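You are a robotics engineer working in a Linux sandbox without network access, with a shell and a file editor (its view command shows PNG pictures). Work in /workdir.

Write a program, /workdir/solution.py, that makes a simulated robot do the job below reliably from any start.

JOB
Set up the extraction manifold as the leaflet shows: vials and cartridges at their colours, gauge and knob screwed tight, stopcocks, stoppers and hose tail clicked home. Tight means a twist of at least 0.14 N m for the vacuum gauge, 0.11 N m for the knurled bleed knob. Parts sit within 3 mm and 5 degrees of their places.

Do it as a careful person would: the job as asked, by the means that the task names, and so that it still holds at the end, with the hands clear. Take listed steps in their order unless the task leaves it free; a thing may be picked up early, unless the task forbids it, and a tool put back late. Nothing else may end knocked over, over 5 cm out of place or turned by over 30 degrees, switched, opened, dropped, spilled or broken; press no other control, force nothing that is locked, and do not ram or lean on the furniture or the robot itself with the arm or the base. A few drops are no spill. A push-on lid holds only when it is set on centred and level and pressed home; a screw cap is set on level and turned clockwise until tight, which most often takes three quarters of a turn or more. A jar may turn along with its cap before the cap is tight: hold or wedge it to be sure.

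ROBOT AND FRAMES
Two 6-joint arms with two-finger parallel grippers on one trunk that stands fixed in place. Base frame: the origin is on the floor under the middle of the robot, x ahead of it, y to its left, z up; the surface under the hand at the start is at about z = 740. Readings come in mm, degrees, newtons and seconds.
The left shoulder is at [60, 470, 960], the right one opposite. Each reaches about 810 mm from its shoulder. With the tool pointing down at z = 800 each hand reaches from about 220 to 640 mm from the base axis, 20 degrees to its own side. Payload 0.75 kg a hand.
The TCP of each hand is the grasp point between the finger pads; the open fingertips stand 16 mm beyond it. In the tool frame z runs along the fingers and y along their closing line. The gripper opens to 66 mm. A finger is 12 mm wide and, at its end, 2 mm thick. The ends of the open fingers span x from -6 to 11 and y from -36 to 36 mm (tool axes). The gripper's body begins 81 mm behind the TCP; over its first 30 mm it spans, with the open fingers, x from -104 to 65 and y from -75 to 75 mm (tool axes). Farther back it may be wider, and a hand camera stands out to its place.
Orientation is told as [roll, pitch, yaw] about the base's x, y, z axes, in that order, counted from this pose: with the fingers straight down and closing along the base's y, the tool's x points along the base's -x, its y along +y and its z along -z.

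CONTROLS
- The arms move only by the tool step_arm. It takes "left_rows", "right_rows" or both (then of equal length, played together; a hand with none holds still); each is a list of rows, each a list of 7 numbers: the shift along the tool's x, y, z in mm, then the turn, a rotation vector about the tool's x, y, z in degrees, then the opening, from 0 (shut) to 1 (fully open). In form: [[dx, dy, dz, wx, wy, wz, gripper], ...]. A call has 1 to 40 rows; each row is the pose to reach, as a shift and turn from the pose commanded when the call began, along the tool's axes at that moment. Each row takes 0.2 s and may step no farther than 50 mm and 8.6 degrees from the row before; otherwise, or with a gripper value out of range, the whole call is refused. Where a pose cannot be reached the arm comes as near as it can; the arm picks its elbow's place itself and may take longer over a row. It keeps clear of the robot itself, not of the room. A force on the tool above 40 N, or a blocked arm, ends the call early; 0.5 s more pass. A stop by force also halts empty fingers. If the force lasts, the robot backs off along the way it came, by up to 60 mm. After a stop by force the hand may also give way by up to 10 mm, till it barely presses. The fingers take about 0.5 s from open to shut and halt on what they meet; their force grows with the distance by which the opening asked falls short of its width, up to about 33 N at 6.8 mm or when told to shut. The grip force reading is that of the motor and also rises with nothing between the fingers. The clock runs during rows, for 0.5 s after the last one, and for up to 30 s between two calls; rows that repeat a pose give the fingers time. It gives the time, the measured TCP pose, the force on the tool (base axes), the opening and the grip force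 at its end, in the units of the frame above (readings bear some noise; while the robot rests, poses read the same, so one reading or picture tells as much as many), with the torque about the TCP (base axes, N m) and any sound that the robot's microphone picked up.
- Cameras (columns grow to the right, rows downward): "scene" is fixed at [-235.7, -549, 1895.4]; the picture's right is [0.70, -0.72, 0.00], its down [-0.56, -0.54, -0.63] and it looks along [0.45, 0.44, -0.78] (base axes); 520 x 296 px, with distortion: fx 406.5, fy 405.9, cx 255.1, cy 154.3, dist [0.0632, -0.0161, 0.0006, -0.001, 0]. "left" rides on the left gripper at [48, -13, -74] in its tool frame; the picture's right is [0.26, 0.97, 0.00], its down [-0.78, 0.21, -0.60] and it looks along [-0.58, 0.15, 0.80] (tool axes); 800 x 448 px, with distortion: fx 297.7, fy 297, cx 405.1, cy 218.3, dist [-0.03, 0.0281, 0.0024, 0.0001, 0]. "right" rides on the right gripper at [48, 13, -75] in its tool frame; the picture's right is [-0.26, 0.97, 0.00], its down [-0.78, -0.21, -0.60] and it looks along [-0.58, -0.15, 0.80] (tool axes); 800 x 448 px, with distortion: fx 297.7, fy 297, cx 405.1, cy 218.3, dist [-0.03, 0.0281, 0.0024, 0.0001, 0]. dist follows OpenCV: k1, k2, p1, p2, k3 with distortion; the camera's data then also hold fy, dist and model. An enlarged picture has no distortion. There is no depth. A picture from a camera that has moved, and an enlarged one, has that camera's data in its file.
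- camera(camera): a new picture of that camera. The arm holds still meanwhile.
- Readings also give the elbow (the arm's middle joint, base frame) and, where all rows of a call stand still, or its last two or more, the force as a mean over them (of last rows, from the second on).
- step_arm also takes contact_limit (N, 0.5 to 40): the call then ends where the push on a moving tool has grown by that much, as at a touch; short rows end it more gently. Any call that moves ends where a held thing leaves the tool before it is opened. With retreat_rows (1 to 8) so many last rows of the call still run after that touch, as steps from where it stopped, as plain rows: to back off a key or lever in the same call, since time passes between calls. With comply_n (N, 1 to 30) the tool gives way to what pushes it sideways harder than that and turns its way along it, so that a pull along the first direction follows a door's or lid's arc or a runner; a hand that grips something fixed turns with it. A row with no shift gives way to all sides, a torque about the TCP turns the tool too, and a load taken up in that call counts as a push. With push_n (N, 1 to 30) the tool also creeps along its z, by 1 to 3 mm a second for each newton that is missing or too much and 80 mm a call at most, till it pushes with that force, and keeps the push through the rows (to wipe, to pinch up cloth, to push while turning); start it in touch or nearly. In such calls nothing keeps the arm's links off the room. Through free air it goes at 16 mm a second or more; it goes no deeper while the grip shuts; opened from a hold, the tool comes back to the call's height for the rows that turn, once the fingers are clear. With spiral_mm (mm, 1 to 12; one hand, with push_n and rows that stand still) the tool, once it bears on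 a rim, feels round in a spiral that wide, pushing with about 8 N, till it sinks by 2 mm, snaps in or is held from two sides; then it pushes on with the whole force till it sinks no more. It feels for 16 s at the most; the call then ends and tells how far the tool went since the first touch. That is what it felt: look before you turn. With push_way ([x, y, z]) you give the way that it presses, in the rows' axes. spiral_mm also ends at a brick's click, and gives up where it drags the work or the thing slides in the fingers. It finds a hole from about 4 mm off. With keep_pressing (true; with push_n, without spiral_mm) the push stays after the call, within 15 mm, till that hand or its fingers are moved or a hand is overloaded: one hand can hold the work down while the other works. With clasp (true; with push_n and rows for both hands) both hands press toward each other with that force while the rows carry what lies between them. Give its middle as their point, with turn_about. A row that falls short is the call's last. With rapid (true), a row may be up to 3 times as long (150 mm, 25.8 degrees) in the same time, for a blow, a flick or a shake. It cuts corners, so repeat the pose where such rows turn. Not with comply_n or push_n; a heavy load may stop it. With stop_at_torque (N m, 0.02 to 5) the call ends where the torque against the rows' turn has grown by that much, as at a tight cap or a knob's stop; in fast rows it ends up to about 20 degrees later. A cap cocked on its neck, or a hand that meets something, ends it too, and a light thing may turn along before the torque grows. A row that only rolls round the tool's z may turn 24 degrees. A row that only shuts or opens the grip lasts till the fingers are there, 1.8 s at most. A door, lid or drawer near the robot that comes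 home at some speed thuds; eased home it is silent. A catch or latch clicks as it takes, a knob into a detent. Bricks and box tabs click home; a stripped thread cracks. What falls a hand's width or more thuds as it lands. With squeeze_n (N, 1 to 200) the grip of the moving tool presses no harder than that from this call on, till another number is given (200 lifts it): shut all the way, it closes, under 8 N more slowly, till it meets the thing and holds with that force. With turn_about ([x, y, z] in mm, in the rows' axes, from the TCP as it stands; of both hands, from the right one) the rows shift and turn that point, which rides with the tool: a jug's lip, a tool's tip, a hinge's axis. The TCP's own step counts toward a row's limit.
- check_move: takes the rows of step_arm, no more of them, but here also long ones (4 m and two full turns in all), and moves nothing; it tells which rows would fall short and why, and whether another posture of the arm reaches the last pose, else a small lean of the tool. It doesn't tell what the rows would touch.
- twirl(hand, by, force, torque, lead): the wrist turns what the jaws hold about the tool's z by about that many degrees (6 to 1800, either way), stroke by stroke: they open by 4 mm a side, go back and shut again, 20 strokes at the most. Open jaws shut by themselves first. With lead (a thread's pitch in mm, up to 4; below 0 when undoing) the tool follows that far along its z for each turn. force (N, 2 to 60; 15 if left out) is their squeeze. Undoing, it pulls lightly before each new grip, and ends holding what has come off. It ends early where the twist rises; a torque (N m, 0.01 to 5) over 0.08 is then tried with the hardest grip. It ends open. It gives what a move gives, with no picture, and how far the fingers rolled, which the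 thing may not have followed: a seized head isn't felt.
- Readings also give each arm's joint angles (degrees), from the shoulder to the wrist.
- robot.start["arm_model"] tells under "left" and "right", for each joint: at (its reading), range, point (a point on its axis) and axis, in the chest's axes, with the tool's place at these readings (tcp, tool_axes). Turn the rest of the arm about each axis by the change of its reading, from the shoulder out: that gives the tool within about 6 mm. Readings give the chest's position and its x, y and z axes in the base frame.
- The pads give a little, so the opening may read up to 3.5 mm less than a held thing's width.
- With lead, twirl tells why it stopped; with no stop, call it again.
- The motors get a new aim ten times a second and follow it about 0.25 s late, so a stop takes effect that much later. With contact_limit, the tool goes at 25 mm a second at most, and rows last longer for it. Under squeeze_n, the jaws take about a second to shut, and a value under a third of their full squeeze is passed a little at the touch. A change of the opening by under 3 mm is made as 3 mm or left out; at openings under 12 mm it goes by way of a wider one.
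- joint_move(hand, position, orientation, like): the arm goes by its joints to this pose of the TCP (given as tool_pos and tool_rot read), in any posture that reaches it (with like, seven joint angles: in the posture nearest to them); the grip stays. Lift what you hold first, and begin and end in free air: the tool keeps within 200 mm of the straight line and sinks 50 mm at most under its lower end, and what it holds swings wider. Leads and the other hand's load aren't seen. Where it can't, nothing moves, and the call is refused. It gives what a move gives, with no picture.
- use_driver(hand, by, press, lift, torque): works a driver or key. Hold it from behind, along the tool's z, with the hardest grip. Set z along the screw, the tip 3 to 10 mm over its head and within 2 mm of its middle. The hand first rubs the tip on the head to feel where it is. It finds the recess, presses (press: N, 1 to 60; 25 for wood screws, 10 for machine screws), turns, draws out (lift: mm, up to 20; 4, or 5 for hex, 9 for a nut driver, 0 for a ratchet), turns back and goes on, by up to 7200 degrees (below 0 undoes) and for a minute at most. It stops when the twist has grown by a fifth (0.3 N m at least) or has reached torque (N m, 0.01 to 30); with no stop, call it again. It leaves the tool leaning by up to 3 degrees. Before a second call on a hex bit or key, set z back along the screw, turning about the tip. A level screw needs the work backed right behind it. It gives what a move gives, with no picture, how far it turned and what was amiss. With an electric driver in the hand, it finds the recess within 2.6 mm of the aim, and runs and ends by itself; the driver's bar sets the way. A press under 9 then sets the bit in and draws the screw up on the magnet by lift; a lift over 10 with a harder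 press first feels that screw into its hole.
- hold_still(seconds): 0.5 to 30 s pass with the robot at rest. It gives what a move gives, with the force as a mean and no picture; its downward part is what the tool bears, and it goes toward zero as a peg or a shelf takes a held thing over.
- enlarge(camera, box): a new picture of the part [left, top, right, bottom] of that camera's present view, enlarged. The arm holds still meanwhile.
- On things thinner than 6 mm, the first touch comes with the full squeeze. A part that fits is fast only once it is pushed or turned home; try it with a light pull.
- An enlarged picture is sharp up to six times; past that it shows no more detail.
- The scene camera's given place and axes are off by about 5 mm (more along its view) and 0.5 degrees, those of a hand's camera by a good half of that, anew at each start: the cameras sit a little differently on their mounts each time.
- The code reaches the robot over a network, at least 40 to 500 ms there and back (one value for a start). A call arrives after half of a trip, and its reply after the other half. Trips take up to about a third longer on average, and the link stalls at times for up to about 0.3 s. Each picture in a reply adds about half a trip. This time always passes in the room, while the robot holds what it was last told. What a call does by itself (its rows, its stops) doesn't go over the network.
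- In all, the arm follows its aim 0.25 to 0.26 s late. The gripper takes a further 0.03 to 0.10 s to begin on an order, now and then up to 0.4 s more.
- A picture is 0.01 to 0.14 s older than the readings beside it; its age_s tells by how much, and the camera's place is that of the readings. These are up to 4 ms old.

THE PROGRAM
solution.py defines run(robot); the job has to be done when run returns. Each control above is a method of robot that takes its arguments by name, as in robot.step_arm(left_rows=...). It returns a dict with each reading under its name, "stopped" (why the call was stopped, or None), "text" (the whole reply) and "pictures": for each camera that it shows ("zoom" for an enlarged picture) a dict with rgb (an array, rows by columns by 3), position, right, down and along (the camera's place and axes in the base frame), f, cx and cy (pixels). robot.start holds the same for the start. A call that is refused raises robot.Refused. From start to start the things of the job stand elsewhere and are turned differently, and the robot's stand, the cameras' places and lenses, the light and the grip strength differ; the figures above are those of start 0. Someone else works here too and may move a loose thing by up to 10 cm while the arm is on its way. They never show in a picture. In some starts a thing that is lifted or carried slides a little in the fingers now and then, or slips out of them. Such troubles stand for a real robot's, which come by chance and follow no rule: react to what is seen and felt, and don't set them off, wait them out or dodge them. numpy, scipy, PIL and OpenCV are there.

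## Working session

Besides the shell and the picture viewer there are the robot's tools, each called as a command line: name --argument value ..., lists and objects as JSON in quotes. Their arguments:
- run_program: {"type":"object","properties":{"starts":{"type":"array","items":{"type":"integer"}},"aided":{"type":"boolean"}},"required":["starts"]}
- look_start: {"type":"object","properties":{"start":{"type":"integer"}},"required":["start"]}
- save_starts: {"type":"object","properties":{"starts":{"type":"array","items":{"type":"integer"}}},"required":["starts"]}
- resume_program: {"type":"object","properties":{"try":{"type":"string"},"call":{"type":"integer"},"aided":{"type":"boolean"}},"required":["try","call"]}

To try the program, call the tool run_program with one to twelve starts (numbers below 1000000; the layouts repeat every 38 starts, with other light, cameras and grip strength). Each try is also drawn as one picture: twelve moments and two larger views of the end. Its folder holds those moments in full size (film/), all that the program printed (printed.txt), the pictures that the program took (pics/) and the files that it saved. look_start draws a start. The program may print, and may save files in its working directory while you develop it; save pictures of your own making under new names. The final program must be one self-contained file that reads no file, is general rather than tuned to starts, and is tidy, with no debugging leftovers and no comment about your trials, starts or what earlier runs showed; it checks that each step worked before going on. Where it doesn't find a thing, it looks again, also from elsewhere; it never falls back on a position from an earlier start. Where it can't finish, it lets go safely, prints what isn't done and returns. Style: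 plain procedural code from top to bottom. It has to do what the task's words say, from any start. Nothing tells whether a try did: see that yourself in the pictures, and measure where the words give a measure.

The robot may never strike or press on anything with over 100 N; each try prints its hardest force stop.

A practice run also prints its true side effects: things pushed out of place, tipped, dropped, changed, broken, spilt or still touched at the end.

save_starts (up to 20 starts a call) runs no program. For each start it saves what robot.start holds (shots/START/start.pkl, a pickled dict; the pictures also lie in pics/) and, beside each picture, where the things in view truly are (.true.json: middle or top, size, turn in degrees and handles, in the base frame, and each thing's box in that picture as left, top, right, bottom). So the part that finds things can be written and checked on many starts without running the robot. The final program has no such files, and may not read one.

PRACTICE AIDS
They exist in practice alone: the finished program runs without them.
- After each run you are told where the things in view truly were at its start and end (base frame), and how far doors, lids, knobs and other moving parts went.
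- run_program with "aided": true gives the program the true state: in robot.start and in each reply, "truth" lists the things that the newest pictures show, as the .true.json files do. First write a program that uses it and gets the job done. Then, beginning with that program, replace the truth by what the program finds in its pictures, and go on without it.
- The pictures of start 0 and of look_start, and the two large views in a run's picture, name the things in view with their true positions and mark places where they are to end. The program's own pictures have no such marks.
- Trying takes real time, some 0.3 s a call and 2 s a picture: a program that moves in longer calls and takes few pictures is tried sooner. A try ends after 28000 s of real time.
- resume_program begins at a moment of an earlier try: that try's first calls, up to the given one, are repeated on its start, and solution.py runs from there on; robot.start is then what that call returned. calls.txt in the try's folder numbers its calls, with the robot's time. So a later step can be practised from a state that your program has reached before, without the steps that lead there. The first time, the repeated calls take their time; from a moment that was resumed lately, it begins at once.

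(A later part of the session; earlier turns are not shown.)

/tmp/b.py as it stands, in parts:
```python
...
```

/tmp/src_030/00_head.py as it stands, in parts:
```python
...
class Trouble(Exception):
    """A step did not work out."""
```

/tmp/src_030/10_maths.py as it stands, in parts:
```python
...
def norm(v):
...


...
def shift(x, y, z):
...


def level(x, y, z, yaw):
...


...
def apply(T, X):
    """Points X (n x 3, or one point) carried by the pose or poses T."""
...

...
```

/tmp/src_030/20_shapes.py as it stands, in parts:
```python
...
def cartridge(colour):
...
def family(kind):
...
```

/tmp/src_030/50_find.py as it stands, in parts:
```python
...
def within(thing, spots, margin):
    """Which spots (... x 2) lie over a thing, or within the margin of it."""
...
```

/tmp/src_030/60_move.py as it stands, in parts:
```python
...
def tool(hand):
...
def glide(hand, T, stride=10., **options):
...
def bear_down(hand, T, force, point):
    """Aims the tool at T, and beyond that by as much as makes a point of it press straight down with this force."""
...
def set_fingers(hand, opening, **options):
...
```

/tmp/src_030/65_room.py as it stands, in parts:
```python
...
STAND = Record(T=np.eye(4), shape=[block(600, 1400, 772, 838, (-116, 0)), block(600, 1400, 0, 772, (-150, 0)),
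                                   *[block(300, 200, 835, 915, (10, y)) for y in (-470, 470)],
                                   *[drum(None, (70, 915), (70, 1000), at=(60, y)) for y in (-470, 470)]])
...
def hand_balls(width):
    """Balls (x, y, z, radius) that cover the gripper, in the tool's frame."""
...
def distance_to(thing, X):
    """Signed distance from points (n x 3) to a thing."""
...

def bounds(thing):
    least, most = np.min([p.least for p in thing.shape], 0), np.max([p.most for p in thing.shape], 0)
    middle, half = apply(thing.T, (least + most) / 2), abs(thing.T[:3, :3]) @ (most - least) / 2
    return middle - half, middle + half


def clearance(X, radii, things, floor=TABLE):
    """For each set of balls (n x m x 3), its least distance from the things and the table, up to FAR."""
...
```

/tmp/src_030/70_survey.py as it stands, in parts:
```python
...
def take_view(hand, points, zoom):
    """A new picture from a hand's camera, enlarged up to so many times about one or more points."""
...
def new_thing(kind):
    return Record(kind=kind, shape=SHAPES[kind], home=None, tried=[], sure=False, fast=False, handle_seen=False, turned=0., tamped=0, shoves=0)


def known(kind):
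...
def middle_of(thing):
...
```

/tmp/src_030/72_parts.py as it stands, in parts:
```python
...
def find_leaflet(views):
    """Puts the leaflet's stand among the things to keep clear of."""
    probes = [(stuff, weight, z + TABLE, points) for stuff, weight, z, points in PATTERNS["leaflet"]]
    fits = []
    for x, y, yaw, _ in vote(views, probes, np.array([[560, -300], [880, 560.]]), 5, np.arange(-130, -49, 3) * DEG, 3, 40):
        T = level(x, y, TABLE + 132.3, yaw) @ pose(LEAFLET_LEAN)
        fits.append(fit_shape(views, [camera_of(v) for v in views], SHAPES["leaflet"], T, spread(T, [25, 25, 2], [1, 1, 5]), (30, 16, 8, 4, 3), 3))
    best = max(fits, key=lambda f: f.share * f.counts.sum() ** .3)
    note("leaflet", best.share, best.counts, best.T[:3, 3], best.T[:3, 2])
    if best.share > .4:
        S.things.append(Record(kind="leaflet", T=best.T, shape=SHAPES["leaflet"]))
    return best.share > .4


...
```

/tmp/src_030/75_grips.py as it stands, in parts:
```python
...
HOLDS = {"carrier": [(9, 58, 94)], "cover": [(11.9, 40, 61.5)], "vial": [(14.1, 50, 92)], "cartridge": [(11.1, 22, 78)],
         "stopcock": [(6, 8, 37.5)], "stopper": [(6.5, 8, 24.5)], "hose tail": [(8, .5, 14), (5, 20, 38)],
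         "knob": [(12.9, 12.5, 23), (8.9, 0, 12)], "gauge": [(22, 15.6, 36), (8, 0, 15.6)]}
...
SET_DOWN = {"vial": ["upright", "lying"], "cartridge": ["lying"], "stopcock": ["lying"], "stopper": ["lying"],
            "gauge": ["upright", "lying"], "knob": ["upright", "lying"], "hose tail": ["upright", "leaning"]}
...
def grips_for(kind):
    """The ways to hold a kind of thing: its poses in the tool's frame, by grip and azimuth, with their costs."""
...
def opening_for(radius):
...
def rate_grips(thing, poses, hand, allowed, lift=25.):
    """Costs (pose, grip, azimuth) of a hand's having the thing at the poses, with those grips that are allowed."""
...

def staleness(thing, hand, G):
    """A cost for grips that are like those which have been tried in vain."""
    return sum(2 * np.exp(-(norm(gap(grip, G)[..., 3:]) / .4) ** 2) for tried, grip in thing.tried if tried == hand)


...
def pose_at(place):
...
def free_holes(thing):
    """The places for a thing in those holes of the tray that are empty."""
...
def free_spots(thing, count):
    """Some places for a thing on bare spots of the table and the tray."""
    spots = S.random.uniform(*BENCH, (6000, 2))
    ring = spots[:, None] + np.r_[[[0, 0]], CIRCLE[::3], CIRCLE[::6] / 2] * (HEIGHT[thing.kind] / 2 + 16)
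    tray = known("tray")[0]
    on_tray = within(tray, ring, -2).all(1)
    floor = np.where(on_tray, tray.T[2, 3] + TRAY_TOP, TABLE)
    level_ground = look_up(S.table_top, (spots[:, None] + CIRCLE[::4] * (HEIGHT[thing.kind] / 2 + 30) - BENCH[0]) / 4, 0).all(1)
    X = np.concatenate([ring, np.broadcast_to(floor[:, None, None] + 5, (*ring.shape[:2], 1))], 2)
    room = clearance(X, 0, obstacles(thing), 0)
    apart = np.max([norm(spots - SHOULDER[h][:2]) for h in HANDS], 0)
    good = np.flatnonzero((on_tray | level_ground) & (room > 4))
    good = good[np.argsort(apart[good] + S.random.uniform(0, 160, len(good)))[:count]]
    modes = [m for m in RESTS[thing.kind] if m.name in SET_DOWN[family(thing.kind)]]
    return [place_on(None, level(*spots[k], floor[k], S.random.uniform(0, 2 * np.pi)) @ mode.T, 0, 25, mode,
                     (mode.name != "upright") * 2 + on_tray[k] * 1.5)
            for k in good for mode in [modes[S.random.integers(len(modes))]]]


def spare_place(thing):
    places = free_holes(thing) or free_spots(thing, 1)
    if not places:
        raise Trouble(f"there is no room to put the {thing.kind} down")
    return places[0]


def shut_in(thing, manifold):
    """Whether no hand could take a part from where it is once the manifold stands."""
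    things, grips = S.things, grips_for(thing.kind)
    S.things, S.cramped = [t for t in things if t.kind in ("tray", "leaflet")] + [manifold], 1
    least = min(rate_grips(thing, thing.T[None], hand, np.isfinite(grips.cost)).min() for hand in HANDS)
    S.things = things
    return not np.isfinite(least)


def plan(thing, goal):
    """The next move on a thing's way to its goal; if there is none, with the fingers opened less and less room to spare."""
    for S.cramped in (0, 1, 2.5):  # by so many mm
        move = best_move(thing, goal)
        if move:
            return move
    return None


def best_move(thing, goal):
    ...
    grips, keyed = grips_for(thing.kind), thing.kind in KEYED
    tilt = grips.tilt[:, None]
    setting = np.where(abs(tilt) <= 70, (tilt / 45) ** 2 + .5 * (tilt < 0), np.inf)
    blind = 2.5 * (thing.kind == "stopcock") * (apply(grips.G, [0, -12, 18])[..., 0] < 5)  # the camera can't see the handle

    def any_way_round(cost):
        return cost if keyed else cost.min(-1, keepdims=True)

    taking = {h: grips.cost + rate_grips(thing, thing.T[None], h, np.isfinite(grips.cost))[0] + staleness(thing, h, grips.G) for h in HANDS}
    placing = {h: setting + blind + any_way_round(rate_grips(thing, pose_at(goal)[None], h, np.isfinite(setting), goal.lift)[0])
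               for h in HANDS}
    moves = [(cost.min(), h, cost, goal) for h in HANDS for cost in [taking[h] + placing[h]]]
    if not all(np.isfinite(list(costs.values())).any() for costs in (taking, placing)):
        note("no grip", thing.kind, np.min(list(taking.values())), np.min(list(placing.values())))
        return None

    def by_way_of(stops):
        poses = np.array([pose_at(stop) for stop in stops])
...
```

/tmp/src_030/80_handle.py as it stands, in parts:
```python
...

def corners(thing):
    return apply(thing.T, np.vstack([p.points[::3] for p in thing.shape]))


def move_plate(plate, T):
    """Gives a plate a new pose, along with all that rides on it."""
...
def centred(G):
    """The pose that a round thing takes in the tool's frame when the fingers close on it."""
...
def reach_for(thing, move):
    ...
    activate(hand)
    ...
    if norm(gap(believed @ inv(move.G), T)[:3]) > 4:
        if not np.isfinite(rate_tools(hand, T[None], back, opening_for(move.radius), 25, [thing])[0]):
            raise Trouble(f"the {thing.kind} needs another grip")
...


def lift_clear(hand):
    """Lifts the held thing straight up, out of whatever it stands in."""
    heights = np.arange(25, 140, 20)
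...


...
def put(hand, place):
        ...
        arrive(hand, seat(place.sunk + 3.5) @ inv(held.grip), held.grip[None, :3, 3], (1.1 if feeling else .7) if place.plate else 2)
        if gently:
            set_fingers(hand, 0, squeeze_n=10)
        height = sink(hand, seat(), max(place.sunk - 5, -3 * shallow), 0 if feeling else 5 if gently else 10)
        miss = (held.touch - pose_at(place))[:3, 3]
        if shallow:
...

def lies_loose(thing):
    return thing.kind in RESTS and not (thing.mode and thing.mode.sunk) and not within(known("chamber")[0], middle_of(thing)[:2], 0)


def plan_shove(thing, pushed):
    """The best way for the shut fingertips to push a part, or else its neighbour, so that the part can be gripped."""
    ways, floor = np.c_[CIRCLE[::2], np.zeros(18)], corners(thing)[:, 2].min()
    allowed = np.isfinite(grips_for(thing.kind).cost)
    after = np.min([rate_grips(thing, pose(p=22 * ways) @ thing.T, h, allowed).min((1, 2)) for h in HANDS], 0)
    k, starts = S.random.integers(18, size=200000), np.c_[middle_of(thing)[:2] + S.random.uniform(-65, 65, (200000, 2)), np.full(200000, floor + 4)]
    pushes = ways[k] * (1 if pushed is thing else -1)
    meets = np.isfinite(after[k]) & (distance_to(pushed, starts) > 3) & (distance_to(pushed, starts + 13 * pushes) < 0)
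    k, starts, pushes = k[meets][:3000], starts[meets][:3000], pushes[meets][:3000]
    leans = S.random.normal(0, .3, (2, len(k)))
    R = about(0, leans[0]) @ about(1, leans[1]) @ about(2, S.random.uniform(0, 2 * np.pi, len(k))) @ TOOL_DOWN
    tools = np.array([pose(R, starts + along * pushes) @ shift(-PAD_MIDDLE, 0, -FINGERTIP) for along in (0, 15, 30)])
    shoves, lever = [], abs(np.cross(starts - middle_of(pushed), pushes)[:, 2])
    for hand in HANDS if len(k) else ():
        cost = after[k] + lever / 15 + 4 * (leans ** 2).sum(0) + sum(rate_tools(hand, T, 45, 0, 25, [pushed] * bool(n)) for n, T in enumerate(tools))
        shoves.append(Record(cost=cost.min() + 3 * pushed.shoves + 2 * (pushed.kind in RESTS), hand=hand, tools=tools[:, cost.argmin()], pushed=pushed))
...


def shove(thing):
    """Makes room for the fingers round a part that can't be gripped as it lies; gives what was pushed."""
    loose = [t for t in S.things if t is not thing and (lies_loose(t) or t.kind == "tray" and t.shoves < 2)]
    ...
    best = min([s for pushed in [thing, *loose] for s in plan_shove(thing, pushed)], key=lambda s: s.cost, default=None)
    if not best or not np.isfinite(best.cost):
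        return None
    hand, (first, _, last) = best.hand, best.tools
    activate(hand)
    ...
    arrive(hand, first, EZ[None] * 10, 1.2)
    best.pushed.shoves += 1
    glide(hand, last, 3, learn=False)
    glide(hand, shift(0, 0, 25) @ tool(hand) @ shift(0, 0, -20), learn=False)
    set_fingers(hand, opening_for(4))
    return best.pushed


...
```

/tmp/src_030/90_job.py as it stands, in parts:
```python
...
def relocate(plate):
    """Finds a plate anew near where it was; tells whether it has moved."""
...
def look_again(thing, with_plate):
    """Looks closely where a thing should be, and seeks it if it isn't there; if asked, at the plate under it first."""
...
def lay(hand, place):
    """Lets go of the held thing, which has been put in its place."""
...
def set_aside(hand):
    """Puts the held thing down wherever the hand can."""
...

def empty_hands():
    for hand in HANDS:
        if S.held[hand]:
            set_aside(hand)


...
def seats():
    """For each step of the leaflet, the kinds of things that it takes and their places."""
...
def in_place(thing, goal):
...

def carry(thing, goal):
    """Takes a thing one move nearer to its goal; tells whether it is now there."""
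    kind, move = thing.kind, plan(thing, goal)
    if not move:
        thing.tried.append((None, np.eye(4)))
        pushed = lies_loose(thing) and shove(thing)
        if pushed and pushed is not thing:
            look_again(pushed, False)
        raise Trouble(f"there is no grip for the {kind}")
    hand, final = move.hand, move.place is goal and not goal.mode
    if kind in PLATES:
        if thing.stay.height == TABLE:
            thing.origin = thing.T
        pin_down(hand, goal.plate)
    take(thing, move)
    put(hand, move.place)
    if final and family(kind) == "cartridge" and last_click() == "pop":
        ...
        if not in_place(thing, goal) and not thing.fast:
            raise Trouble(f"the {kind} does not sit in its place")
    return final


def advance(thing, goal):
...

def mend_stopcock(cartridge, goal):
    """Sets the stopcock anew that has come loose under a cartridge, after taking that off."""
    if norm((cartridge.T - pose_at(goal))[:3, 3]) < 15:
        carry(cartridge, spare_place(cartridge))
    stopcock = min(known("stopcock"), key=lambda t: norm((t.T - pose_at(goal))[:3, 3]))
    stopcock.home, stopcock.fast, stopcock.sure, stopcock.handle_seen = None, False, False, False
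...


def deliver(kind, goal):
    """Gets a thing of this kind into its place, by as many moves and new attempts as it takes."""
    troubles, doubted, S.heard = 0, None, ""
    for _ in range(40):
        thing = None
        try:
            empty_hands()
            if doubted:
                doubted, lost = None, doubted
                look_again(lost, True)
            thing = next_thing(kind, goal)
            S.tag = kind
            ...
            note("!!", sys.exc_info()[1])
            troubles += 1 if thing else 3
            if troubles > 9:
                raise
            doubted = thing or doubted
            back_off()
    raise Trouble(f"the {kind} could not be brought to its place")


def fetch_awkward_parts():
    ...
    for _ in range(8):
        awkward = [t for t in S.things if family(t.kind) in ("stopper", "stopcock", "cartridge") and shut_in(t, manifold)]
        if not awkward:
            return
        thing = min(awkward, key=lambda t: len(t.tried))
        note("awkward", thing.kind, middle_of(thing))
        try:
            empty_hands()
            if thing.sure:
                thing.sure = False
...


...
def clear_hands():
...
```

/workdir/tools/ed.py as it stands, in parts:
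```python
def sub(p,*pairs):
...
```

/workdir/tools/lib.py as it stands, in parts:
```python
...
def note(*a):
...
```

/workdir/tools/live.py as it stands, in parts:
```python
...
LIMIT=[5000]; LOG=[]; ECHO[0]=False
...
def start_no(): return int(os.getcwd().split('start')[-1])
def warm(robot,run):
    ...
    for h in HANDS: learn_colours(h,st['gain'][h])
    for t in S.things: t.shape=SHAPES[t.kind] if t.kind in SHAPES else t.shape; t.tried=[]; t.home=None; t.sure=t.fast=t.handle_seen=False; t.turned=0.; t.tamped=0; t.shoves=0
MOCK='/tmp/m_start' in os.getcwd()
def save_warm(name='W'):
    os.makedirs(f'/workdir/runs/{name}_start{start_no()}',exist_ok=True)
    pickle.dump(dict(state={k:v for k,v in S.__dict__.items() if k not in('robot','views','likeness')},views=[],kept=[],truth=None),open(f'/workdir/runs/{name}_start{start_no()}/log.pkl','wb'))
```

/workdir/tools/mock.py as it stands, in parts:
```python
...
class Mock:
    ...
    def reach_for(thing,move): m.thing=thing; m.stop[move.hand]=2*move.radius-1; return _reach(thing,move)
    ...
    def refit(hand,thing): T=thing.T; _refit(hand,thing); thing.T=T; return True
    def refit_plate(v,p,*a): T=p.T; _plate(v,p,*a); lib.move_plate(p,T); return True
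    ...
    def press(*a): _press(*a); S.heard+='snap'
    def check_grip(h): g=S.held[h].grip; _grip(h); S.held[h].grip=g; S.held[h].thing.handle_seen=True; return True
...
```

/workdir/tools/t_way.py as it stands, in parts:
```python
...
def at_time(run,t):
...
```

```bash
cd /workdir; python - <<'E'
import sys; sys.path.insert(0,'tools')
from ed import *
sub('src/70_survey.py',
('''    return Record(kind=kind, shape=SHAPES[kind], home=None, tried=[], sure=False, fast=False, handle_seen=False, turned=0., tamped=0, shoves=0)''',
'''    return Record(kind=kind, shape=SHAPES[kind], home=None, tried=[], turned=0., tamped=0, shoves=0,
                  sure=False, doubted=False, fast=False, handle_seen=False)'''))
sub('src/72_parts.py',
('''        S.things.append(Record(kind="leaflet", T=best.T, shape=SHAPES["leaflet"]))''',
'''        S.things.append(new_thing("leaflet"))
        S.things[-1].T = best.T'''))
sub('src/75_grips.py',
('''def staleness(''','''def lies_loose(thing):
    return thing.kind in RESTS and not (thing.mode and thing.mode.sunk) and not within(known("chamber")[0], middle_of(thing)[:2], 0)


def headroom(thing):
    """How far a thing is to be lifted straight up; hardly at all where the robot's stand overhangs it."""
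    return 3. if lies_loose(thing) and distance_to(STAND, corners(thing) + 25 * EZ).min() < 8 else 25.


def rate_taking(thing, present=None):
    """For each hand, the costs of its grips on a thing as it stands, among all things or only those given."""
    things, grips, lift = S.things, grips_for(thing.kind), headroom(thing)
    S.things = present or things
    costs = {h: grips.cost + rate_grips(thing, thing.T[None], h, np.isfinite(grips.cost), lift)[0] for h in HANDS}
    S.things = things
    return costs


def staleness('''),
('''def spare_place(thing):
    places = free_holes(thing) or free_spots(thing, 1)
    if not places:
        raise Trouble(f"there is no room to put the {thing.kind} down")
    return places[0]
''','''def spare_place(thing, *shunned):
    """A place for a part to wait in, well away from some things."""
    for place in free_holes(thing) + free_spots(thing, 30):
        if all(norm((pose_at(place) - other.T)[:2, 3]) > 130 for other in shunned):
            return place
    raise Trouble(f"there is no room to put the {thing.kind} down")
'''),
('''    things, grips = S.things, grips_for(thing.kind)
    S.things, S.cramped = [t for t in things if t.kind in ("tray", "leaflet")] + [manifold], 1
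    least = min(rate_grips(thing, thing.T[None], hand, np.isfinite(grips.cost)).min() for hand in HANDS)
    S.things = things
    return not np.isfinite(least)
''','''    S.cramped = 1
    return not np.isfinite(list(rate_taking(thing, known("tray") + known("leaflet") + [manifold]).values())).any()


def in_the_way(thing):
    """A part that keeps the hands from a thing and could be put elsewhere, or None."""
    movable = [t for t in S.things if t.kind in RESTS and t is not thing and not t.home and len(t.tried) < 3]
    S.cramped = 1
    cost = np.min(list(rate_taking(thing, [t for t in S.things if not any(t is m for m in movable)]).values()), 0)
    good = np.isfinite(cost)
    if not movable or not good.any():
        return None
    balls = hand_balls(2 * HOLDS[family(thing.kind)][0][0] + 14)
    balls = np.vstack([balls, balls - [0, 0, 30, 0], balls - [0, 0, 60, 0]])
    X = apply(thing.T @ inv(grips_for(thing.kind).G[good]), balls[:, :3])
    room = np.array([clearance(X, balls[:, 3], [t], 0) for t in movable])
    room = room[:, (cost[good] + 6 * (room < 5).sum(0)).argmin()]
    note("in the way", thing.kind, cost.min(), [(t.kind, round(float(r))) for t, r in zip(movable, room) if r < 20])
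    return movable[room.argmin()] if room.min() < 15 else None
'''),
('''    taking = {h: grips.cost + rate_grips(thing, thing.T[None], h, np.isfinite(grips.cost))[0] + staleness(thing, h, grips.G) for h in HANDS}
''','''    taking = {h: cost + staleness(thing, h, grips.G) for h, cost in rate_taking(thing).items()}
'''),
('''def plan(thing, goal):
    """The next move on a thing's way to its goal; if there is none, with the fingers opened less and less room to spare."""
    for S.cramped in (0, 1, 2.5):  # by so many mm
''','''def plan(thing, goal, squeezes=(0, 1, 2.5)):
    """The next move on a thing's way to its goal; if there is none, with the fingers opened less and some mm less room to spare."""
    for S.cramped in squeezes:
'''))
sub('src/80_handle.py',
('''def corners(thing):
    return apply(thing.T, np.vstack([p.points[::3] for p in thing.shape]))


''',''),
('''def lies_loose(thing):
    return thing.kind in RESTS and not (thing.mode and thing.mode.sunk) and not within(known("chamber")[0], middle_of(thing)[:2], 0)


''',''),
('''opening_for(move.radius), 25, [thing])[0]):''','''opening_for(move.radius), headroom(thing), [thing])[0]):'''),
('''    lift_clear(hand)
    if not gripping''','''    if headroom(thing) < 25:
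        glide(hand, shift(10, 0, 0) @ tool(hand) @ shift(0, 0, -20), 7)
    lift_clear(hand)
    if not gripping'''),
('''0 if feeling else 5 if gently else 10)''','''0 if feeling else 5 if gently or unsure else 10)'''),
('''        if gently:
            set_fingers(hand, 0, squeeze_n=10)
''','''        if gently:
            set_fingers(hand, 0, squeeze_n=10)
        unsure = kind == "stopcock" and not held.thing.handle_seen  # then it must not click home yet
'''),
('''lever / 15''','''lever / (15 if pushed.kind == "tray" else 4)'''))
sub('src/65_room.py',
('''def bounds(thing):''','''def corners(thing):
    return apply(thing.T, np.vstack([p.points[::3] for p in thing.shape]))


def bounds(thing):'''))
sub('src/90_job.py',
('''def empty_hands():
    for hand in HANDS:
        if S.held[hand]:
            set_aside(hand)
''','''def take_stock():
    """Empties the hands, and looks for the things whose places are in doubt."""
    for hand in HANDS:
        if S.held[hand]:
            set_aside(hand)
    for thing in [t for t in S.things if t.doubted]:
        thing.doubted = False
        look_again(thing, True)
'''),
('''def carry(thing, goal):
    """Takes a thing one move nearer to its goal; tells whether it is now there."""
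    kind, move = thing.kind, plan(thing, goal)
    if not move:
        thing.tried.append((None, np.eye(4)))
        pushed = lies_loose(thing) and shove(thing)
        if pushed and pushed is not thing:
            look_again(pushed, False)
        raise Trouble(f"there is no grip for the {kind}")
    hand, final''','''def carry(thing, goal):
    """Takes a thing one move nearer to its goal, or a part out of its way; tells whether it is now there."""
    kind, move = thing.kind, plan(thing, goal, (0, 1))
    if not move:
        thing.tried.append((None, np.eye(4)))
        other = in_the_way(thing)
        if other:
            carry(other, spare_place(other, thing))
            return False
        move = plan(thing, goal, (2.5,))
    thing.doubted = True
    if not move:
        if lies_loose(thing):
            shove(thing)
        raise Trouble(f"there is no grip for the {kind}")
    hand, final'''),
('''            raise Trouble(f"the {kind} does not sit in its place")
    return final
''','''            raise Trouble(f"the {kind} does not sit in its place")
    thing.doubted = False
    return final
'''),
('''    troubles, doubted, S.heard = 0, None, ""
    for _ in range(40):
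        thing = None
        try:
            empty_hands()
            if doubted:
                doubted, lost = None, doubted
                look_again(lost, True)
''','''    troubles, S.heard = 0, ""
    for _ in range(50):
        thing = None
        try:
            take_stock()
'''),
('''            troubles += 1 if thing else 3
            if troubles > 9:
                raise
            doubted = thing or doubted
''','''            troubles += 1 if thing else 3
            if troubles > 12:
                raise
            if thing:
                thing.doubted = True
'''),
('''        awkward = [t for t in S.things if family(t.kind) in ("stopper", "stopcock", "cartridge") and shut_in(t, manifold)]
        if not awkward:
            return
        thing = min(awkward, key=lambda t: len(t.tried))
        note("awkward", thing.kind, middle_of(thing))
        try:
            empty_hands()
''','''        try:
            take_stock()
            awkward = [t for t in S.things if family(t.kind) in ("stopper", "stopcock", "cartridge") and shut_in(t, manifold)]
            if not awkward:
                return
            thing = min(awkward, key=lambda t: len(t.tried))
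            note("awkward", thing.kind, middle_of(thing))
'''))
sub('src/80_handle.py',
('''    """Makes room for the fingers round a part that can't be gripped as it lies; gives what was pushed."""''','''    """Makes room for the fingers round a part that can't be gripped as it lies."""'''),
('''    if not best or not np.isfinite(best.cost):
        return None
    hand, (first''','''    if not best or not np.isfinite(best.cost):
        return
    hand, (first'''),
('''    best.pushed.shoves += 1
''','''    best.pushed.shoves, best.pushed.doubted = best.pushed.shoves + 1, True
'''),
('''    set_fingers(hand, opening_for(4))
    return best.pushed
''','''    set_fingers(hand, opening_for(4))
'''))
sub('tools/live.py',("t.sure=t.fast=t.handle_seen=False","t.sure=t.fast=t.handle_seen=t.doubted=False"))
sub('tools/lib.py',("    for t in S.things: t.shape=SHAPES[t.kind] if t.kind in SHAPES else t.shape\n    return D,V","    for t in S.things:\n        t.shape=SHAPES[t.kind] if t.kind in SHAPES else t.shape\n        for k,x in vars(new_thing(t.kind)).items(): vars(t).setdefault(k,x)\n    return D,V"))
E
cat > /tmp/t1.py <<'E'
import sys; sys.path.insert(0,'/workdir/tools')
from t_way import *
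D,V,v=at_time('030_start36',602); k=known('knob')[0]; k.tried=[]
for dx in (0,-4,-8,-12):
    T=k.T; k.T=shift(dx,0,0)@T; print(dx,headroom(k)); m=plan(k,seats()[1][0][1]); print(S.cramped); k.T=T
D,V,v=at_time('030_start28',1387); k=known('stopper')[1]; k.tried=[]
for _ in range(4):
    t=time.time()
    if plan(k,seats()[5][0][1],(0,1)): break
    o=in_the_way(k); print(time.time()-t)
    if not o: break
    p=spare_place(o,k); m=plan(o,p); o.T=pose_at(m.place)
E
python /tmp/t1.py
```

```text
0 3.0
0 plan knob right tilt -140 height 17.75 grip 2.67 take 6.57 total 26.39 direct inf ('lying', array([368., -32., 771.]))
2.5
-4 3.0
0 no grip knob inf 1.08
0 no grip knob inf 1.00
0 plan knob right tilt 140 height 6.00 grip 3.38 take 11.80 total 27.90 direct inf ('lying', array([ 338., -136.,  771.]))
2.5
-8 3.0
0 no grip knob inf 1.08
0 no grip knob inf 1.00
2.5
-12 3.0
0 no grip knob inf 1.08
0 no grip knob inf 1.00
0 no grip knob inf 1.00
2.5
0 no grip stopper inf 1.19
0 no grip stopper inf 1.42
0 in the way stopper 6.83 [('red cartridge', -1), ('green cartridge', -20)]
1.4813063144683838
0 plan green cartridge right tilt 0 height 33.33 grip 0.63 take 2.46 total 3.03 direct 3.03 False
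0 no grip stopper inf 1.19
0 plan stopper right tilt 90 height 11.00 grip 2.44 take 10.79 total 22.42 direct inf ('lying', array([284.,  19., 746.]))
```

```bash
cd /workdir; sed -n 80,158p src/20_shapes.py | cut -c1-190; python tools/build.py /tmp/b.py; wc /tmp/b.py
```

```text
def vial(colour):
    return [drum(colour, (14.3, 43), (14.3, 77)), drum("clear", (14, 0), (14, 43)), drum("clear", (14, 77), (14, 92))]


SHAPES = {
    "chamber": [piece("block", *[(oblong(107.4 - 2 * b, 109.6 - 2 * b, (174.5, 0), 1.5), z) for b, z in ((0, .3), (0, 37.2), (2.9, 40))]),
                *[drum("brass", (3.8, BLOCK_TOP), (3.8, 49.5), (2.5, 50.9), at=STUDS[k]) for k in ("gauge", "knob")],
                drum("clear", (2.9, BLOCK_TOP), (2.9, 48.5), (1.9, 49.5), at=STUDS["hose tail"]),
                hollow(bevelled("clear", 240, 110, .5, 114.4, 1.1, 4.5)),
                block(240, 110, 0, 8), *[block(240, 8, 0, RIM, (0, y)) for y in (-51, 51)],
                *[block(8, 110, 0, RIM, (x, 0)) for x in (-116, 116)]],
    "cover": [bevelled("white", 240, 110, COVER_UNDERSIDE, COVER_TOP, 1.8), *colour_squares(26, 24, -36, COVER_TOP + .1),
              drum("black", (11.9, COVER_TOP + .2), (11.9, 61.5), (9.5, 64)),
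              *[drum("hole", (2.6, COVER_TOP + 8.7), at=at) for at in [*PORTS.values(), *SPARE_PORTS]],
              *[drum(None, (6, COVER_TOP), (6, PORT_TOP), at=at) for at in [*PORTS.values(), *SPARE_PORTS]],
              block(220, 90, 0, COVER_UNDERSIDE)],
    "carrier": [bevelled("white", 220, 90, CARRIER_TOP - .8, CARRIER_TOP, .3, 6), *colour_squares(26, 18, -31, CARRIER_TOP + .01),
                drum("pale", (9, CARRIER_TOP + .02), (9, 94), (7, 96)), block(220, 90, 0, CARRIER_TOP)],
    "tray": [bevelled("tray", 180, 240, 3.6, TRAY_TOP, .1, 8), *[drum("black", (3.05, TRAY_TOP - 1.2), at=at) for at in TRAY_HOLES],
             block(180, 240, 0, 4),
             *[drum(None, (3, TRAY_TOP), (3, TRAY_TOP + 10), at=at) for at in TRAY_PEGS]],
    "leaflet": [block(420, 297, -1, 0, stuff="pale"), block(420, 297, -70, -1)],
    "stopcock": [drum("milky", (6, 8), (6, 37.3), (5.2, 38.1)), spigot("milky", 8), bevelled("orange", 5.65, 6, 13.9, 20.35, .8, at=(0, -8.8)),
                 bevelled("orange", 4.1, 3.25, 9, 27, .6, at=(0, -12.23))],
    "stopper": [drum("black", (6.47, 8), (6.47, 24.45), (4.95, 26)), spigot("black", 8)],
    "hose tail": [drum("clear", (7.2, 0), (8, .8), (8, 13.6), (7.2, 14.4)), drum("clear", (4, 14.4), (4, 20.3)),
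                  *[drum("clear", (5, z), (3.5, z + 5.9)) for z in (20.3, 26.2, 32.1)], drum("hole", (1.95, 38.01))],
    "knob": [drum("brass", (12.2, 12), (13, 12.8), (13, 22.9), (12, 24)), drum("brass", (8.4, 0), (8.95, .55), (8.95, 12))],
    "gauge": [drum("black", (22, 15.6), (22, 35.7), (20.7, 37)), drum("pale", (19.55, 37.01)), drum("brass", (8.1, 0), (8.1, 15.6))],
    **{colour + " cartridge": cartridge(colour) for colour in COLOUR_PLACES},
    **{colour + " vial": vial(colour) for colour in COLOUR_PLACES},
}
LEAFLET_LEAN = about(0, 63 * DEG)
# What the large things look like from above: groups of material, weight, height and points.
PATTERNS = {
    "chamber": [("block", 1, BLOCK_TOP, lattice(70, 85, 4, 4, (178, 0))),
                ("table", .7, BLOCK_TOP, np.r_[lattice(70, 150, 3, 2, (180, 0)), lattice(0, 80, 1, 3, (248, 0))]),
                ("brass", .4, BLOCK_TOP + 7, [STUDS["gauge"]]), ("brass", .4, BLOCK_TOP + 7, [STUDS["knob"]]),
                ("glass", .3, 60, lattice(180, 60, 4, 2))],
    "cover": [("white", 1, COVER_TOP, lattice(225, 98, 6, 3, rim=True)),
              ("white", -1, COVER_TOP, lattice(270, 140, 6, 3, rim=True)), ("black", .4, 55, [(0, 0)]),
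              *[(colour, .4, COVER_TOP, [(x, -36)]) for colour, x in COLOUR_PLACES.items()]],
    "carrier": [("white", 1, CARRIER_TOP, lattice(208, 78, 6, 3, rim=True)),
                ("white", -1, CARRIER_TOP, lattice(245, 115, 6, 3, rim=True)), ("black", -.8, 55, [(0, 0)]),
                *[(colour, .4, CARRIER_TOP, [(x, -31)]) for colour, x in COLOUR_PLACES.items()]],
    "tray": [("tray", 1, TRAY_TOP, lattice(160, 220, 5, 6)), ("table", .7, TRAY_TOP, lattice(215, 275, 5, 6, rim=True))],
    "leaflet": [*[("pale", .25, 132.3 + y * np.sin(63 * DEG), lattice(400, 0, 9, 1, (0, y * np.cos(63 * DEG))))
                  for y in (-138, -70, 30, 138)],
                ("table", .5, 0, lattice(400, 0, 9, 1, (0, -82))), ("pale", -.4, 30, lattice(450, 0, 2, 1, (0, -52)))],
}


def rest(kind, name, tilt, roll=0., sunk=0.):
    """A way for a part to rest: its pose over the spot below its middle, with its top leaning toward x."""
    R = about(1, tilt * DEG) @ about(2, roll * DEG)
    X = np.vstack([p.points for p in SHAPES[kind]]) @ R.T
    middle = R @ [0, 0, HEIGHT[kind] / 2]
    return Record(name=name, T=pose(R, [-middle[0], -middle[1], -X[:, 2].min() - sunk]), sunk=sunk,
                  round=tilt in (0, 180) and kind != "stopcock")


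def family(kind):
    return kind.split()[-1] if kind.split()[0] in COLOUR_PLACES else kind


PLATES = ("chamber", "tray", "cover", "carrier")
HEIGHT = {kind: max(p.high for p in shape) for kind, shape in SHAPES.items()}
STANCES = {
    "vial": [("upright", 0), ("lying", 90)],
    "cartridge": [("upright", 0), ("plugged", 0, 0, 10), ("lying", 88.3), ("inverted", 180)],
    "stopcock": [("plugged", 0, 0, 8), ("lying", 90, 19), ("lying", 90, 161)],
    "stopper": [("plugged", 0, 0, 8), ("lying", 90), ("inverted", 180)],
    "gauge": [("upright", 0), ("inverted", 180), ("leaning", 50), ("lying", 90)],
    "knob": [("upright", 0), ("inverted", 180), ("lying", 90), ("leaning", 67)],
    "hose tail": [("upright", 0), ("lying", 90), ("leaning", 97)],
}
RESTS = {kind: [rest(kind, *stance) for stance in STANCES[family(kind)]] for kind in SHAPES if family(kind) in STANCES}
PART_COUNTS = {kind: {"stopcock": 4, "stopper": 2}.get(kind, 1) for kind in RESTS}
unused top: []
shadows mend_stopcock {'cartridge'}
unread fields: set()
/tmp/b.py 2849 lines; longest 183
  2848  18541 139521 /tmp/b.py
```

```bash
cd /workdir; python - <<'E'
import sys; sys.path.insert(0,'tools')
from ed import *
sub('src/75_grips.py',
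('''    modes = [m for m in RESTS[thing.kind] if m.name in SET_DOWN[family(thing.kind)]]
''','''    as_now = ["inverted"] * bool(thing.T[2, 2] < -.95)
    modes = [m for m in RESTS[thing.kind] if m.name in SET_DOWN[family(thing.kind)] + as_now]
'''))
sub('src/90_job.py',('def mend_stopcock(cartridge, goal):','def mend_stopcock(upper, goal):'),
('''    if norm((cartridge.T - pose_at(goal))[:3, 3]) < 15:
        carry(cartridge, spare_place(cartridge))
''','''    if norm((upper.T - pose_at(goal))[:3, 3]) < 15:
        carry(upper, spare_place(upper))
'''))
E
python /tmp/t1.py | head -16; cp solution.py tools/dev_full.py; cat > solution.py <<'E'
import sys; sys.path.insert(0,'/workdir/tools')
from live import *
@guarded
def run(robot):
    LIMIT[0]=1500
    warm(robot,"W")
    steps=seats()
    if start_no()==36:
        deliver(*steps[1][0]); clear_hands(); return
    deliver(*steps[4][0])
    for n,(kind,goal) in enumerate(steps[6][1:3]):
        deliver(kind,goal)
        thing=[t for t in known('stopcock') if t.home is goal][0]
        move=plan(thing,goal); hand=move.hand; S.heard=''
        reach_for(thing,move); grip=centred(inv(tool(hand))@thing.T)
        set_fingers(hand,0,squeeze_n=8); set_fingers(hand,0,squeeze_n=200)
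        S.held[hand]=Record(thing=thing,grip=grip,planned=move.G,radius=move.radius,place=goal)
        check_grip(hand); T0=thing.T; G0=S.held[hand].grip; tool0=tool(hand)
        if n==0:
            for a in (3,6,9,12,16,20):
                r=glide(hand,T0@level(0,0,0,a*DEG)@inv(G0),3,learn=False)
                check_grip(hand)
                note('TWIST',a,gap(T0,tool(hand)@G0)[5]/DEG,gap(T0,thing.T)*[1,1,1,57,57,57],r[hand+'_torque'],r[hand+'_contact_force'],S.heard)
        else:
            for f in (3,6,9,12,16,20):
                r=bear_down(hand,tool0,-f,G0[:3,3])
                note('PULL',f,(tool(hand)-tool0)[:3,3],r[hand+'_contact_force'],S.heard)
                if (tool(hand)-tool0)[2,3]>3: break
            check_grip(hand); refit_plate([take_view(hand,corners(goal.plate),1)],goal.plate)
            glide(hand,tool0,3,learn=False); press(hand,G0[:3,3],(6,14,19,23,27))
        seen=thing.T; lay(hand,goal); thing.T=seen; refit(hand,thing); in_place(thing,goal)
        relocate(goal.plate)
    clear_hands()
E
(python tools/mock.py 31 2>&1 | tail -5; python tools/mock.py 36 2>&1 | tail -5)
```

```text
0 3.0
0 plan knob right tilt -140 height 17.75 grip 2.67 take 6.71 total 43.53 direct inf ('inverted', array([438.,  68., 764.]))
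0
-4 3.0
0 no grip knob inf 1.08
0 no grip knob inf 1.00
0 plan knob right tilt -140 height 17.75 grip 2.67 take 9.15 total 45.77 direct inf ('inverted', array([421.,  67., 764.]))
2.5
-8 3.0
0 no grip knob inf 1.08
0 no grip knob inf 1.00
0 plan knob right tilt -140 height 17.75 grip 2.67 take 13.95 total 33.77 direct inf ('lying', array([368., -32., 771.]))
2.5
-12 3.0
0 no grip knob inf 1.08
0 no grip knob inf 1.00
cpu 14 calls 142 MB 170
mock time 261
cpu 6 calls 245 MB 175
mock time 498
```

run_program --starts '[31,36,25]'

```text
start 31: the program ran to its end; ended at 318 s after 186 calls; force stops 0; side effects: none; picture: runs/034_start31/film.png
truly, at the start (base frame, mm): glass manifold chamber middle [360.0, 144.0, 797.0], turned -89.0 degrees; vial carrier middle [257.0, 510.0, 788.0], turned -88.0 degrees; manifold cover middle [588.0, 558.0, 772.0], turned -155.0 degrees; red collection vial middle [468.0, 398.0, 786.0], turned -52.0 degrees; red extraction cartridge middle [539.0, -174.0, 782.0], turned -75.0 degrees; yellow collection vial middle [345.0, 567.0, 786.0], turned -160.0 degrees; yellow extraction cartridge middle [674.0, -131.0, 782.0], turned 118.0 degrees; green collection vial middle [524.0, 338.0, 786.0], turned -154.0 degrees; green extraction cartridge middle [493.0, -17.0, 782.0], turned -24.0 degrees; blue collection vial middle [410.0, 415.0, 786.0], turned -59.0 degrees; blue extraction cartridge middle [450.0, -199.0, 790.0], turned -85.0 degrees; stopcock middle [379.0, -117.0, 769.0], turned -85.0 degrees; stopcock middle [382.0, -161.0, 769.0], turned -85.0 degrees; stopcock middle [386.0, -205.0, 769.0], turned -85.0 degrees; stopcock middle [545.0, -244.0, 745.0], turned -179.0 degrees; port stopper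 middle [323.0, -122.0, 763.0], turned -85.0 degrees
truly, at the end (base frame, mm): glass manifold chamber middle [360.0, 144.0, 797.0], turned -89.0 degrees; vial carrier middle [257.0, 510.0, 788.0], turned -88.0 degrees; manifold cover middle [359.0, 199.0, 863.0], turned -89.0 degrees; red collection vial middle [468.0, 398.0, 786.0], turned -52.0 degrees; red extraction cartridge middle [539.0, -174.0, 782.0], turned -75.0 degrees; yellow collection vial middle [345.0, 567.0, 786.0], turned -160.0 degrees; yellow extraction cartridge middle [674.0, -131.0, 782.0], turned 118.0 degrees; green collection vial middle [524.0, 338.0, 786.0], turned -154.0 degrees; green extraction cartridge middle [493.0, -17.0, 782.0], turned -24.0 degrees; blue collection vial middle [410.0, 415.0, 786.0], turned -59.0 degrees; blue extraction cartridge middle [450.0, -199.0, 790.0], turned -85.0 degrees; stopcock middle [355.0, 237.0, 891.0], turned -69.0 degrees; stopcock middle [356.0, 159.0, 890.0], turned -90.0 degrees; stopcock middle [386.0, -205.0, 769.0], turned -85.0 degrees; stopcock middle [545.0, -244.0, 745.0], turned -179.0 degrees; vacuum gauge middle [316.0, -335.0, 758.0], turned 163.0 degrees
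cpu 19 calls 186 MB 173

start 36: the program ran to its end; ended at 1044 s after 609 calls; force stops 0; side effects: none; picture: runs/034_start36/film.png
truly, at the start (base frame, mm): glass manifold chamber middle [400.0, 185.0, 797.0], turned -25.0 degrees; vial carrier middle [264.0, 446.0, 788.0], turned -89.0 degrees; manifold cover middle [500.0, 587.0, 772.0], turned 86.0 degrees; red collection vial middle [387.0, 549.0, 786.0], turned -112.0 degrees; red extraction cartridge middle [569.0, -52.0, 782.0], turned -7.0 degrees; yellow collection vial middle [338.0, 664.0, 786.0], turned 136.0 degrees; yellow extraction cartridge middle [581.0, -195.0, 782.0], turned -107.0 degrees; green collection vial middle [385.0, 357.0, 786.0], turned 5.0 degrees; green extraction cartridge middle [548.0, -17.0, 752.0], turned 100.0 degrees; blue collection vial middle [284.0, 591.0, 786.0], turned -11.0 degrees; blue extraction cartridge middle [616.0, -115.0, 782.0], turned -163.0 degrees; stopcock middle [368.0, 7.0, 745.0], turned 100.0 degrees; stopcock middle [391.0, -83.0, 769.0], turned -90.0 degrees; stopcock middle [391.0, -127.0, 769.0], turned -90.0 degrees; stopcock middle [426.0, -247.0, 745.0], turned 80.0 degrees; port stopper middle [286.0, 33.0, 746.0], turned -146.0 degrees
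truly, at the end (base frame, mm): glass manifold chamber middle [387.0, 186.0, 797.0], turned -27.0 degrees; vial carrier middle [264.0, 446.0, 788.0], turned -89.0 degrees; manifold cover middle [500.0, 587.0, 772.0], turned 86.0 degrees; red collection vial middle [387.0, 549.0, 786.0], turned -112.0 degrees; red extraction cartridge middle [569.0, -52.0, 782.0], turned -7.0 degrees; yellow collection vial middle [338.0, 664.0, 786.0], turned 136.0 degrees; yellow extraction cartridge middle [581.0, -195.0, 782.0], turned -107.0 degrees; green collection vial middle [385.0, 357.0, 786.0], turned 5.0 degrees; green extraction cartridge middle [548.0, -17.0, 752.0], turned 100.0 degrees; blue collection vial middle [284.0, 591.0, 786.0], turned -11.0 degrees; stopcock middle [368.0, 7.0, 745.0], turned 100.0 degrees; stopcock middle [391.0, -83.0, 769.0], turned -90.0 degrees; stopcock middle [391.0, -127.0, 769.0], turned -90.0 degrees; stopcock middle [426.0, -247.0, 745.0], turned 80.0 degrees; port stopper middle [286.0, 33.0, 746.0], turned -146.0 degrees; port stopper middle [335.0, -83.0, 763.0], turned -90.0 degrees
cpu 23 calls 609 MB 177

start 25: the program ran to its end; ended at 296 s after 152 calls; force stops 0; side effects: none; picture: runs/034_start25/film.png
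truly, at the start (base frame, mm): glass manifold chamber middle [409.0, 256.0, 797.0], turned 4.0 degrees; vial carrier middle [289.0, 500.0, 788.0], turned -90.0 degrees; manifold cover middle [560.0, 525.0, 772.0], turned -70.0 degrees; red collection vial middle [385.0, 482.0, 786.0], turned -88.0 degrees; red extraction cartridge middle [655.0, -168.0, 782.0], turned 129.0 degrees; yellow collection vial middle [370.0, 653.0, 786.0], turned 149.0 degrees; yellow extraction cartridge middle [499.0, -206.0, 782.0], turned 44.0 degrees; green collection vial middle [405.0, 399.0, 786.0], turned -153.0 degrees; green extraction cartridge middle [584.0, 16.0, 752.0], turned 89.0 degrees; blue collection vial middle [370.0, 554.0, 786.0], turned -90.0 degrees; blue extraction cartridge middle [641.0, -106.0, 782.0], turned -153.0 degrees; stopcock middle [420.0, 3.0, 769.0], turned -87.0 degrees; stopcock middle [422.0, -41.0, 769.0], turned -87.0 degrees; stopcock middle [424.0, -85.0, 769.0], turned -87.0 degrees; stopcock middle [395.0, -230.0, 745.0], turned -122.0 degrees; port stopper middle [364.0, 0.0, 763.0], turned -87.0 degrees
truly, at the end (base frame, mm): glass manifold chamber middle [409.0, 256.0, 797.0], turned 4.0 degrees; vial carrier middle [289.0, 500.0, 788.0], turned -90.0 degrees; manifold cover middle [355.0, 253.0, 863.0], turned 4.0 degrees; red collection vial middle [385.0, 482.0, 786.0], turned -88.0 degrees; red extraction cartridge middle [655.0, -168.0, 782.0], turned 129.0 degrees; yellow collection vial middle [370.0, 653.0, 786.0], turned 149.0 degrees; yellow extraction cartridge middle [499.0, -206.0, 782.0], turned 44.0 degrees; green collection vial middle [405.0, 399.0, 786.0], turned -153.0 degrees; green extraction cartridge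 middle [584.0, 16.0, 752.0], turned 89.0 degrees; blue collection vial middle [370.0, 554.0, 786.0], turned -90.0 degrees; blue extraction cartridge middle [641.0, -106.0, 782.0], turned -153.0 degrees; stopcock middle [316.0, 247.0, 890.0], turned 22.0 degrees; stopcock middle [395.0, 252.0, 890.0], turned 6.0 degrees; vacuum gauge middle [344.0, -301.0, 758.0], turned 50.0 degrees; knurled bleed knob middle [350.0, -94.0, 770.0], turned 84.0 degrees; hose tail middle [328.0, -28.0, 765.0], turned -135.0 degrees
cpu 17 calls 152 MB 173
```

```bash
cd /workdir; for s in 31 25; do grep "TWIST\|PULL\|>>\|off stopcock\|plate cover\| plan " runs/034_start$s/notes.txt | cut -c1-170 | tail -32; done; W=200 tools/brief.sh 034_start36
```

```text
121   plate cover 0.96 [317] [ 0.27  1.26  0.92  0.02 -0.02  0.05] sd [0.09 0.07 0.1  0.04]
135    >> 68 step_arm heard: snap
140   off stopcock [ 0.07  0.35  0.07 -0.88  0.77 -0.04]
140 plan stopcock left tilt 0 height 29.80 grip 1.07 take 1.85 total 2.62 direct 2.62 False
156    >> 81 step_arm heard: pop
156 TWIST 3 3.20 [-0.02 -0.12  0.07  0.16  0.06  3.32] [0.14, 0.27, 0.02] [2.9, -2.1, 0.2] pop
158 TWIST 6 6.10 [-0.5  -0.25  0.38  0.18  0.18  6.18] [-0.17, -0.36, -0.05] [-4.4, 2.4, -0.8] pop
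160 TWIST 9 9.32 [ 0.21  0.57  1.27  0.36 -0.    9.33] [0.18, 0.38, -0.02] [6.3, -2.7, 6.0] pop
162 TWIST 12 12.32 [ 0.12  0.61  1.15  0.33  0.01 12.26] [-0.06, -0.17, 0.0] [-3.7, 2.9, 2.3] pop
164 TWIST 16 16.12 [ 0.15  0.58  1.03 -0.02 -0.12 15.97] [0.18, 0.13, -0.03] [2.1, -2.4, 5.0] pop
166 TWIST 20 19.92 [-0.06  0.4   1.05  0.09 -0.03 19.77] [-0.08, -0.31, 0.0] [-4.7, 2.2, -0.7] pop
171   off stopcock [-0.44  0.46  1.06  0.03  0.16 21.78]
174   plate cover 0.96 [225] [-0.34  0.5  -1.24 -0.08  0.11  0.33] sd [0.17 0.23 0.38 0.09]
184   off stopcock [ 318.89   17.8  -122.55   -0.05    0.19    4.11]
184 plan stopcock right tilt 40 height 34.50 grip 2.83 take 5.75 total 7.14 direct 7.14 False
207   plate cover 0.88 [256] [-0.   -1.82 -0.23 -0.07  0.13  0.1 ] sd [0.15 0.09 0.12 0.06]
225   off stopcock [-0.49  0.32  0.33 -0.3  -0.09  0.04]
239   off stopcock [ 0.01  0.45  1.39  0.1   0.52 -7.16]
239 plan stopcock left tilt 0 height 25.10 grip 0.83 take 1.67 total 2.56 direct 2.56 False
257   plate cover 0.94 [356] [ 0.29  1.74  0.5   0.14 -0.15 -0.16] sd [0.04 0.07 0.12 0.02]
270    >> 151 step_arm heard: snap
275   off stopcock [-0.08 -0.2   0.19 -0.12  0.04 -1.61]
275 plan stopcock left tilt 0 height 25.10 grip 0.83 take 1.72 total 2.60 direct 2.60 False
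288 PULL 3 [ 0.2   0.19 -0.29] [5.9, -5.5, 9.7] 
289 PULL 6 [-0.29  0.61 -0.19] [-4.5, 4.2, -0.6] 
291 PULL 9 [ 0.01  0.49 -0.09] [-3.5, 2.8, -3.6] 
292 PULL 12 [-0.21  0.1   0.08] [3.9, -4.8, -2.0] 
293 PULL 16 [-0.22  0.1   0.48] [1.1, -1.5, -6.4] 
295 PULL 20 [-0.11 -0.31  0.96] [4.7, -4.3, -6.4] 
295   plate cover 0.89 [309] [ 0.63 -0.03  0.9  -0.08 -0.23 -0.38] sd [0.05 0.08 0.1  0.02]
309   off stopcock [-1.45  1.09 -6.44  0.26 -0.83 -2.24]
311   plate cover 0.96 [238] [-1.67  0.02 -0.81  0.02  0.21 -0.36] sd [0.13 0.26 0.35 0.08]
82   plate cover 0.90 [365] [-0.88  0.22  0.42  0.07 -0.01  0.21] sd [0.03 0.08 0.11 0.03]
91   off stopcock [  90.29 -297.22 -121.11    0.29   -0.05  -90.74]
91 plan stopcock left tilt 20 height 34.50 grip 1.41 take 2.77 total 3.66 direct 3.66 False
118   plate cover 0.77 [312] [ 0.46  0.21 -0.13  0.05 -0.08 -0.11] sd [0.1  0.11 0.13 0.04]
135    >> 64 step_arm heard: snap
140   off stopcock [-0.37 -0.08  0.06 -0.77  0.44 -2.48]
140 plan stopcock left tilt 0 height 29.80 grip 1.07 take 1.84 total 2.60 direct 2.60 False
158    >> 76 step_arm heard: pop
158 TWIST 3 2.99 [-0.4   0.19 -1.51 -2.24  0.08  1.93] [0.15, 0.14, -0.03] [4.2, -2.4, 0.0] pop
160 TWIST 6 6.04 [-0.37  0.44 -1.22 -0.87  0.17  5.68] [0.03, 0.01, 0.01] [-0.3, -1.2, 0.2] pop
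163 TWIST 9 9.08 [ 0.01  0.08 -0.91 -1.11  0.01  8.26] [0.24, 0.18, 0.03] [3.8, -2.9, 0.9] pop
165 TWIST 12 12.29 [-0.52  0.34 -1.27 -1.23  0.22 11.83] [0.08, 0.12, -0.01] [3.0, -2.2, 0.1] pop
168 TWIST 16 16.14 [-0.6   0.21 -1.01 -0.92  0.22 15.84] [-0.02, 0.01, 0.03] [0.3, 0.7, 0.2] pop
171 TWIST 20 19.93 [-0.45  0.31 -1.65 -2.55 -0.4  18.54] [-0.24, -0.28, 0.01] [-0.2, -0.4, 0.8] pop
174    >> 89 step_arm heard: snap
177   off stopcock [-1.07  0.28 -0.9  -0.37 -0.19 17.29]
181   plate cover 0.77 [260] [-0.34  0.04  0.05 -0.01  0.17  0.38] sd [0.15 0.22 0.33 0.08]
193   off stopcock [   7.17 -342.08 -121.25   -0.      0.03  -90.38]
193 plan stopcock left tilt 30 height 34.50 grip 1.67 take 3.00 total 4.28 direct 4.28 False
222   plate cover 0.90 [314] [-0.01  0.3   0.28  0.09 -0.13  0.07] sd [0.06 0.09 0.13 0.05]
236    >> 117 step_arm heard: snap
242   off stopcock [-0.19  0.08 -0.1  -1.14  0.78  0.16]
242 plan stopcock left tilt 0 height 25.10 grip 0.83 take 1.71 total 2.60 direct 2.60 False
259 PULL 3 [ 0.01 -0.   -0.09] [-0.2, -0.8, 2.7] 
260 PULL 6 [ 0.   -0.01  0.01] [2.9, -3.0, 2.1] 
262 PULL 9 [-0.  0.  0.] [1.8, -1.7, -0.9] 
264 PULL 12 [-0.    0.01  0.  ] [3.6, -1.6, -2.1] 
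266 PULL 16 [-0.01 -0.09  0.3 ] [3.9, -2.5, -5.1] 
267 PULL 20 [ 0.01 -0.2   0.61] [2.8, -1.4, -7.7] 
267   plate cover 0.93 [364] [-0.27 -0.1   0.15 -0.15 -0.28 -0.24] sd [0.04 0.08 0.1  0.02]
284   off stopcock [-0.32  1.23 -3.93 -0.62 -0.22  1.7 ]
287   plate cover 0.85 [260] [ 0.38  0.55 -1.05  0.08  0.5  -0.04] sd [0.14 0.23 0.38 0.08]
 17 plan knob right tilt -140 h17.75 total 24.92 ('lying', ([367., -36., 771.])); 66 plan knob right tilt 70 h15.50 total 11.03 ; missed 3.89; 122 stroke knob left 9.73 60 0 0; 686 !! the knob does not get tight; 695 stroke knob left 11.09 90 -10 0; 729 !! the fingers missed the knob; 735 !! the left arm was stopped on its way: out of reach; 752 stroke knob left 12.57 45 0 0; 985 !! the knob does not get tight; 995 stroke knob left 13.43 90 -10 0; -> 1035
```

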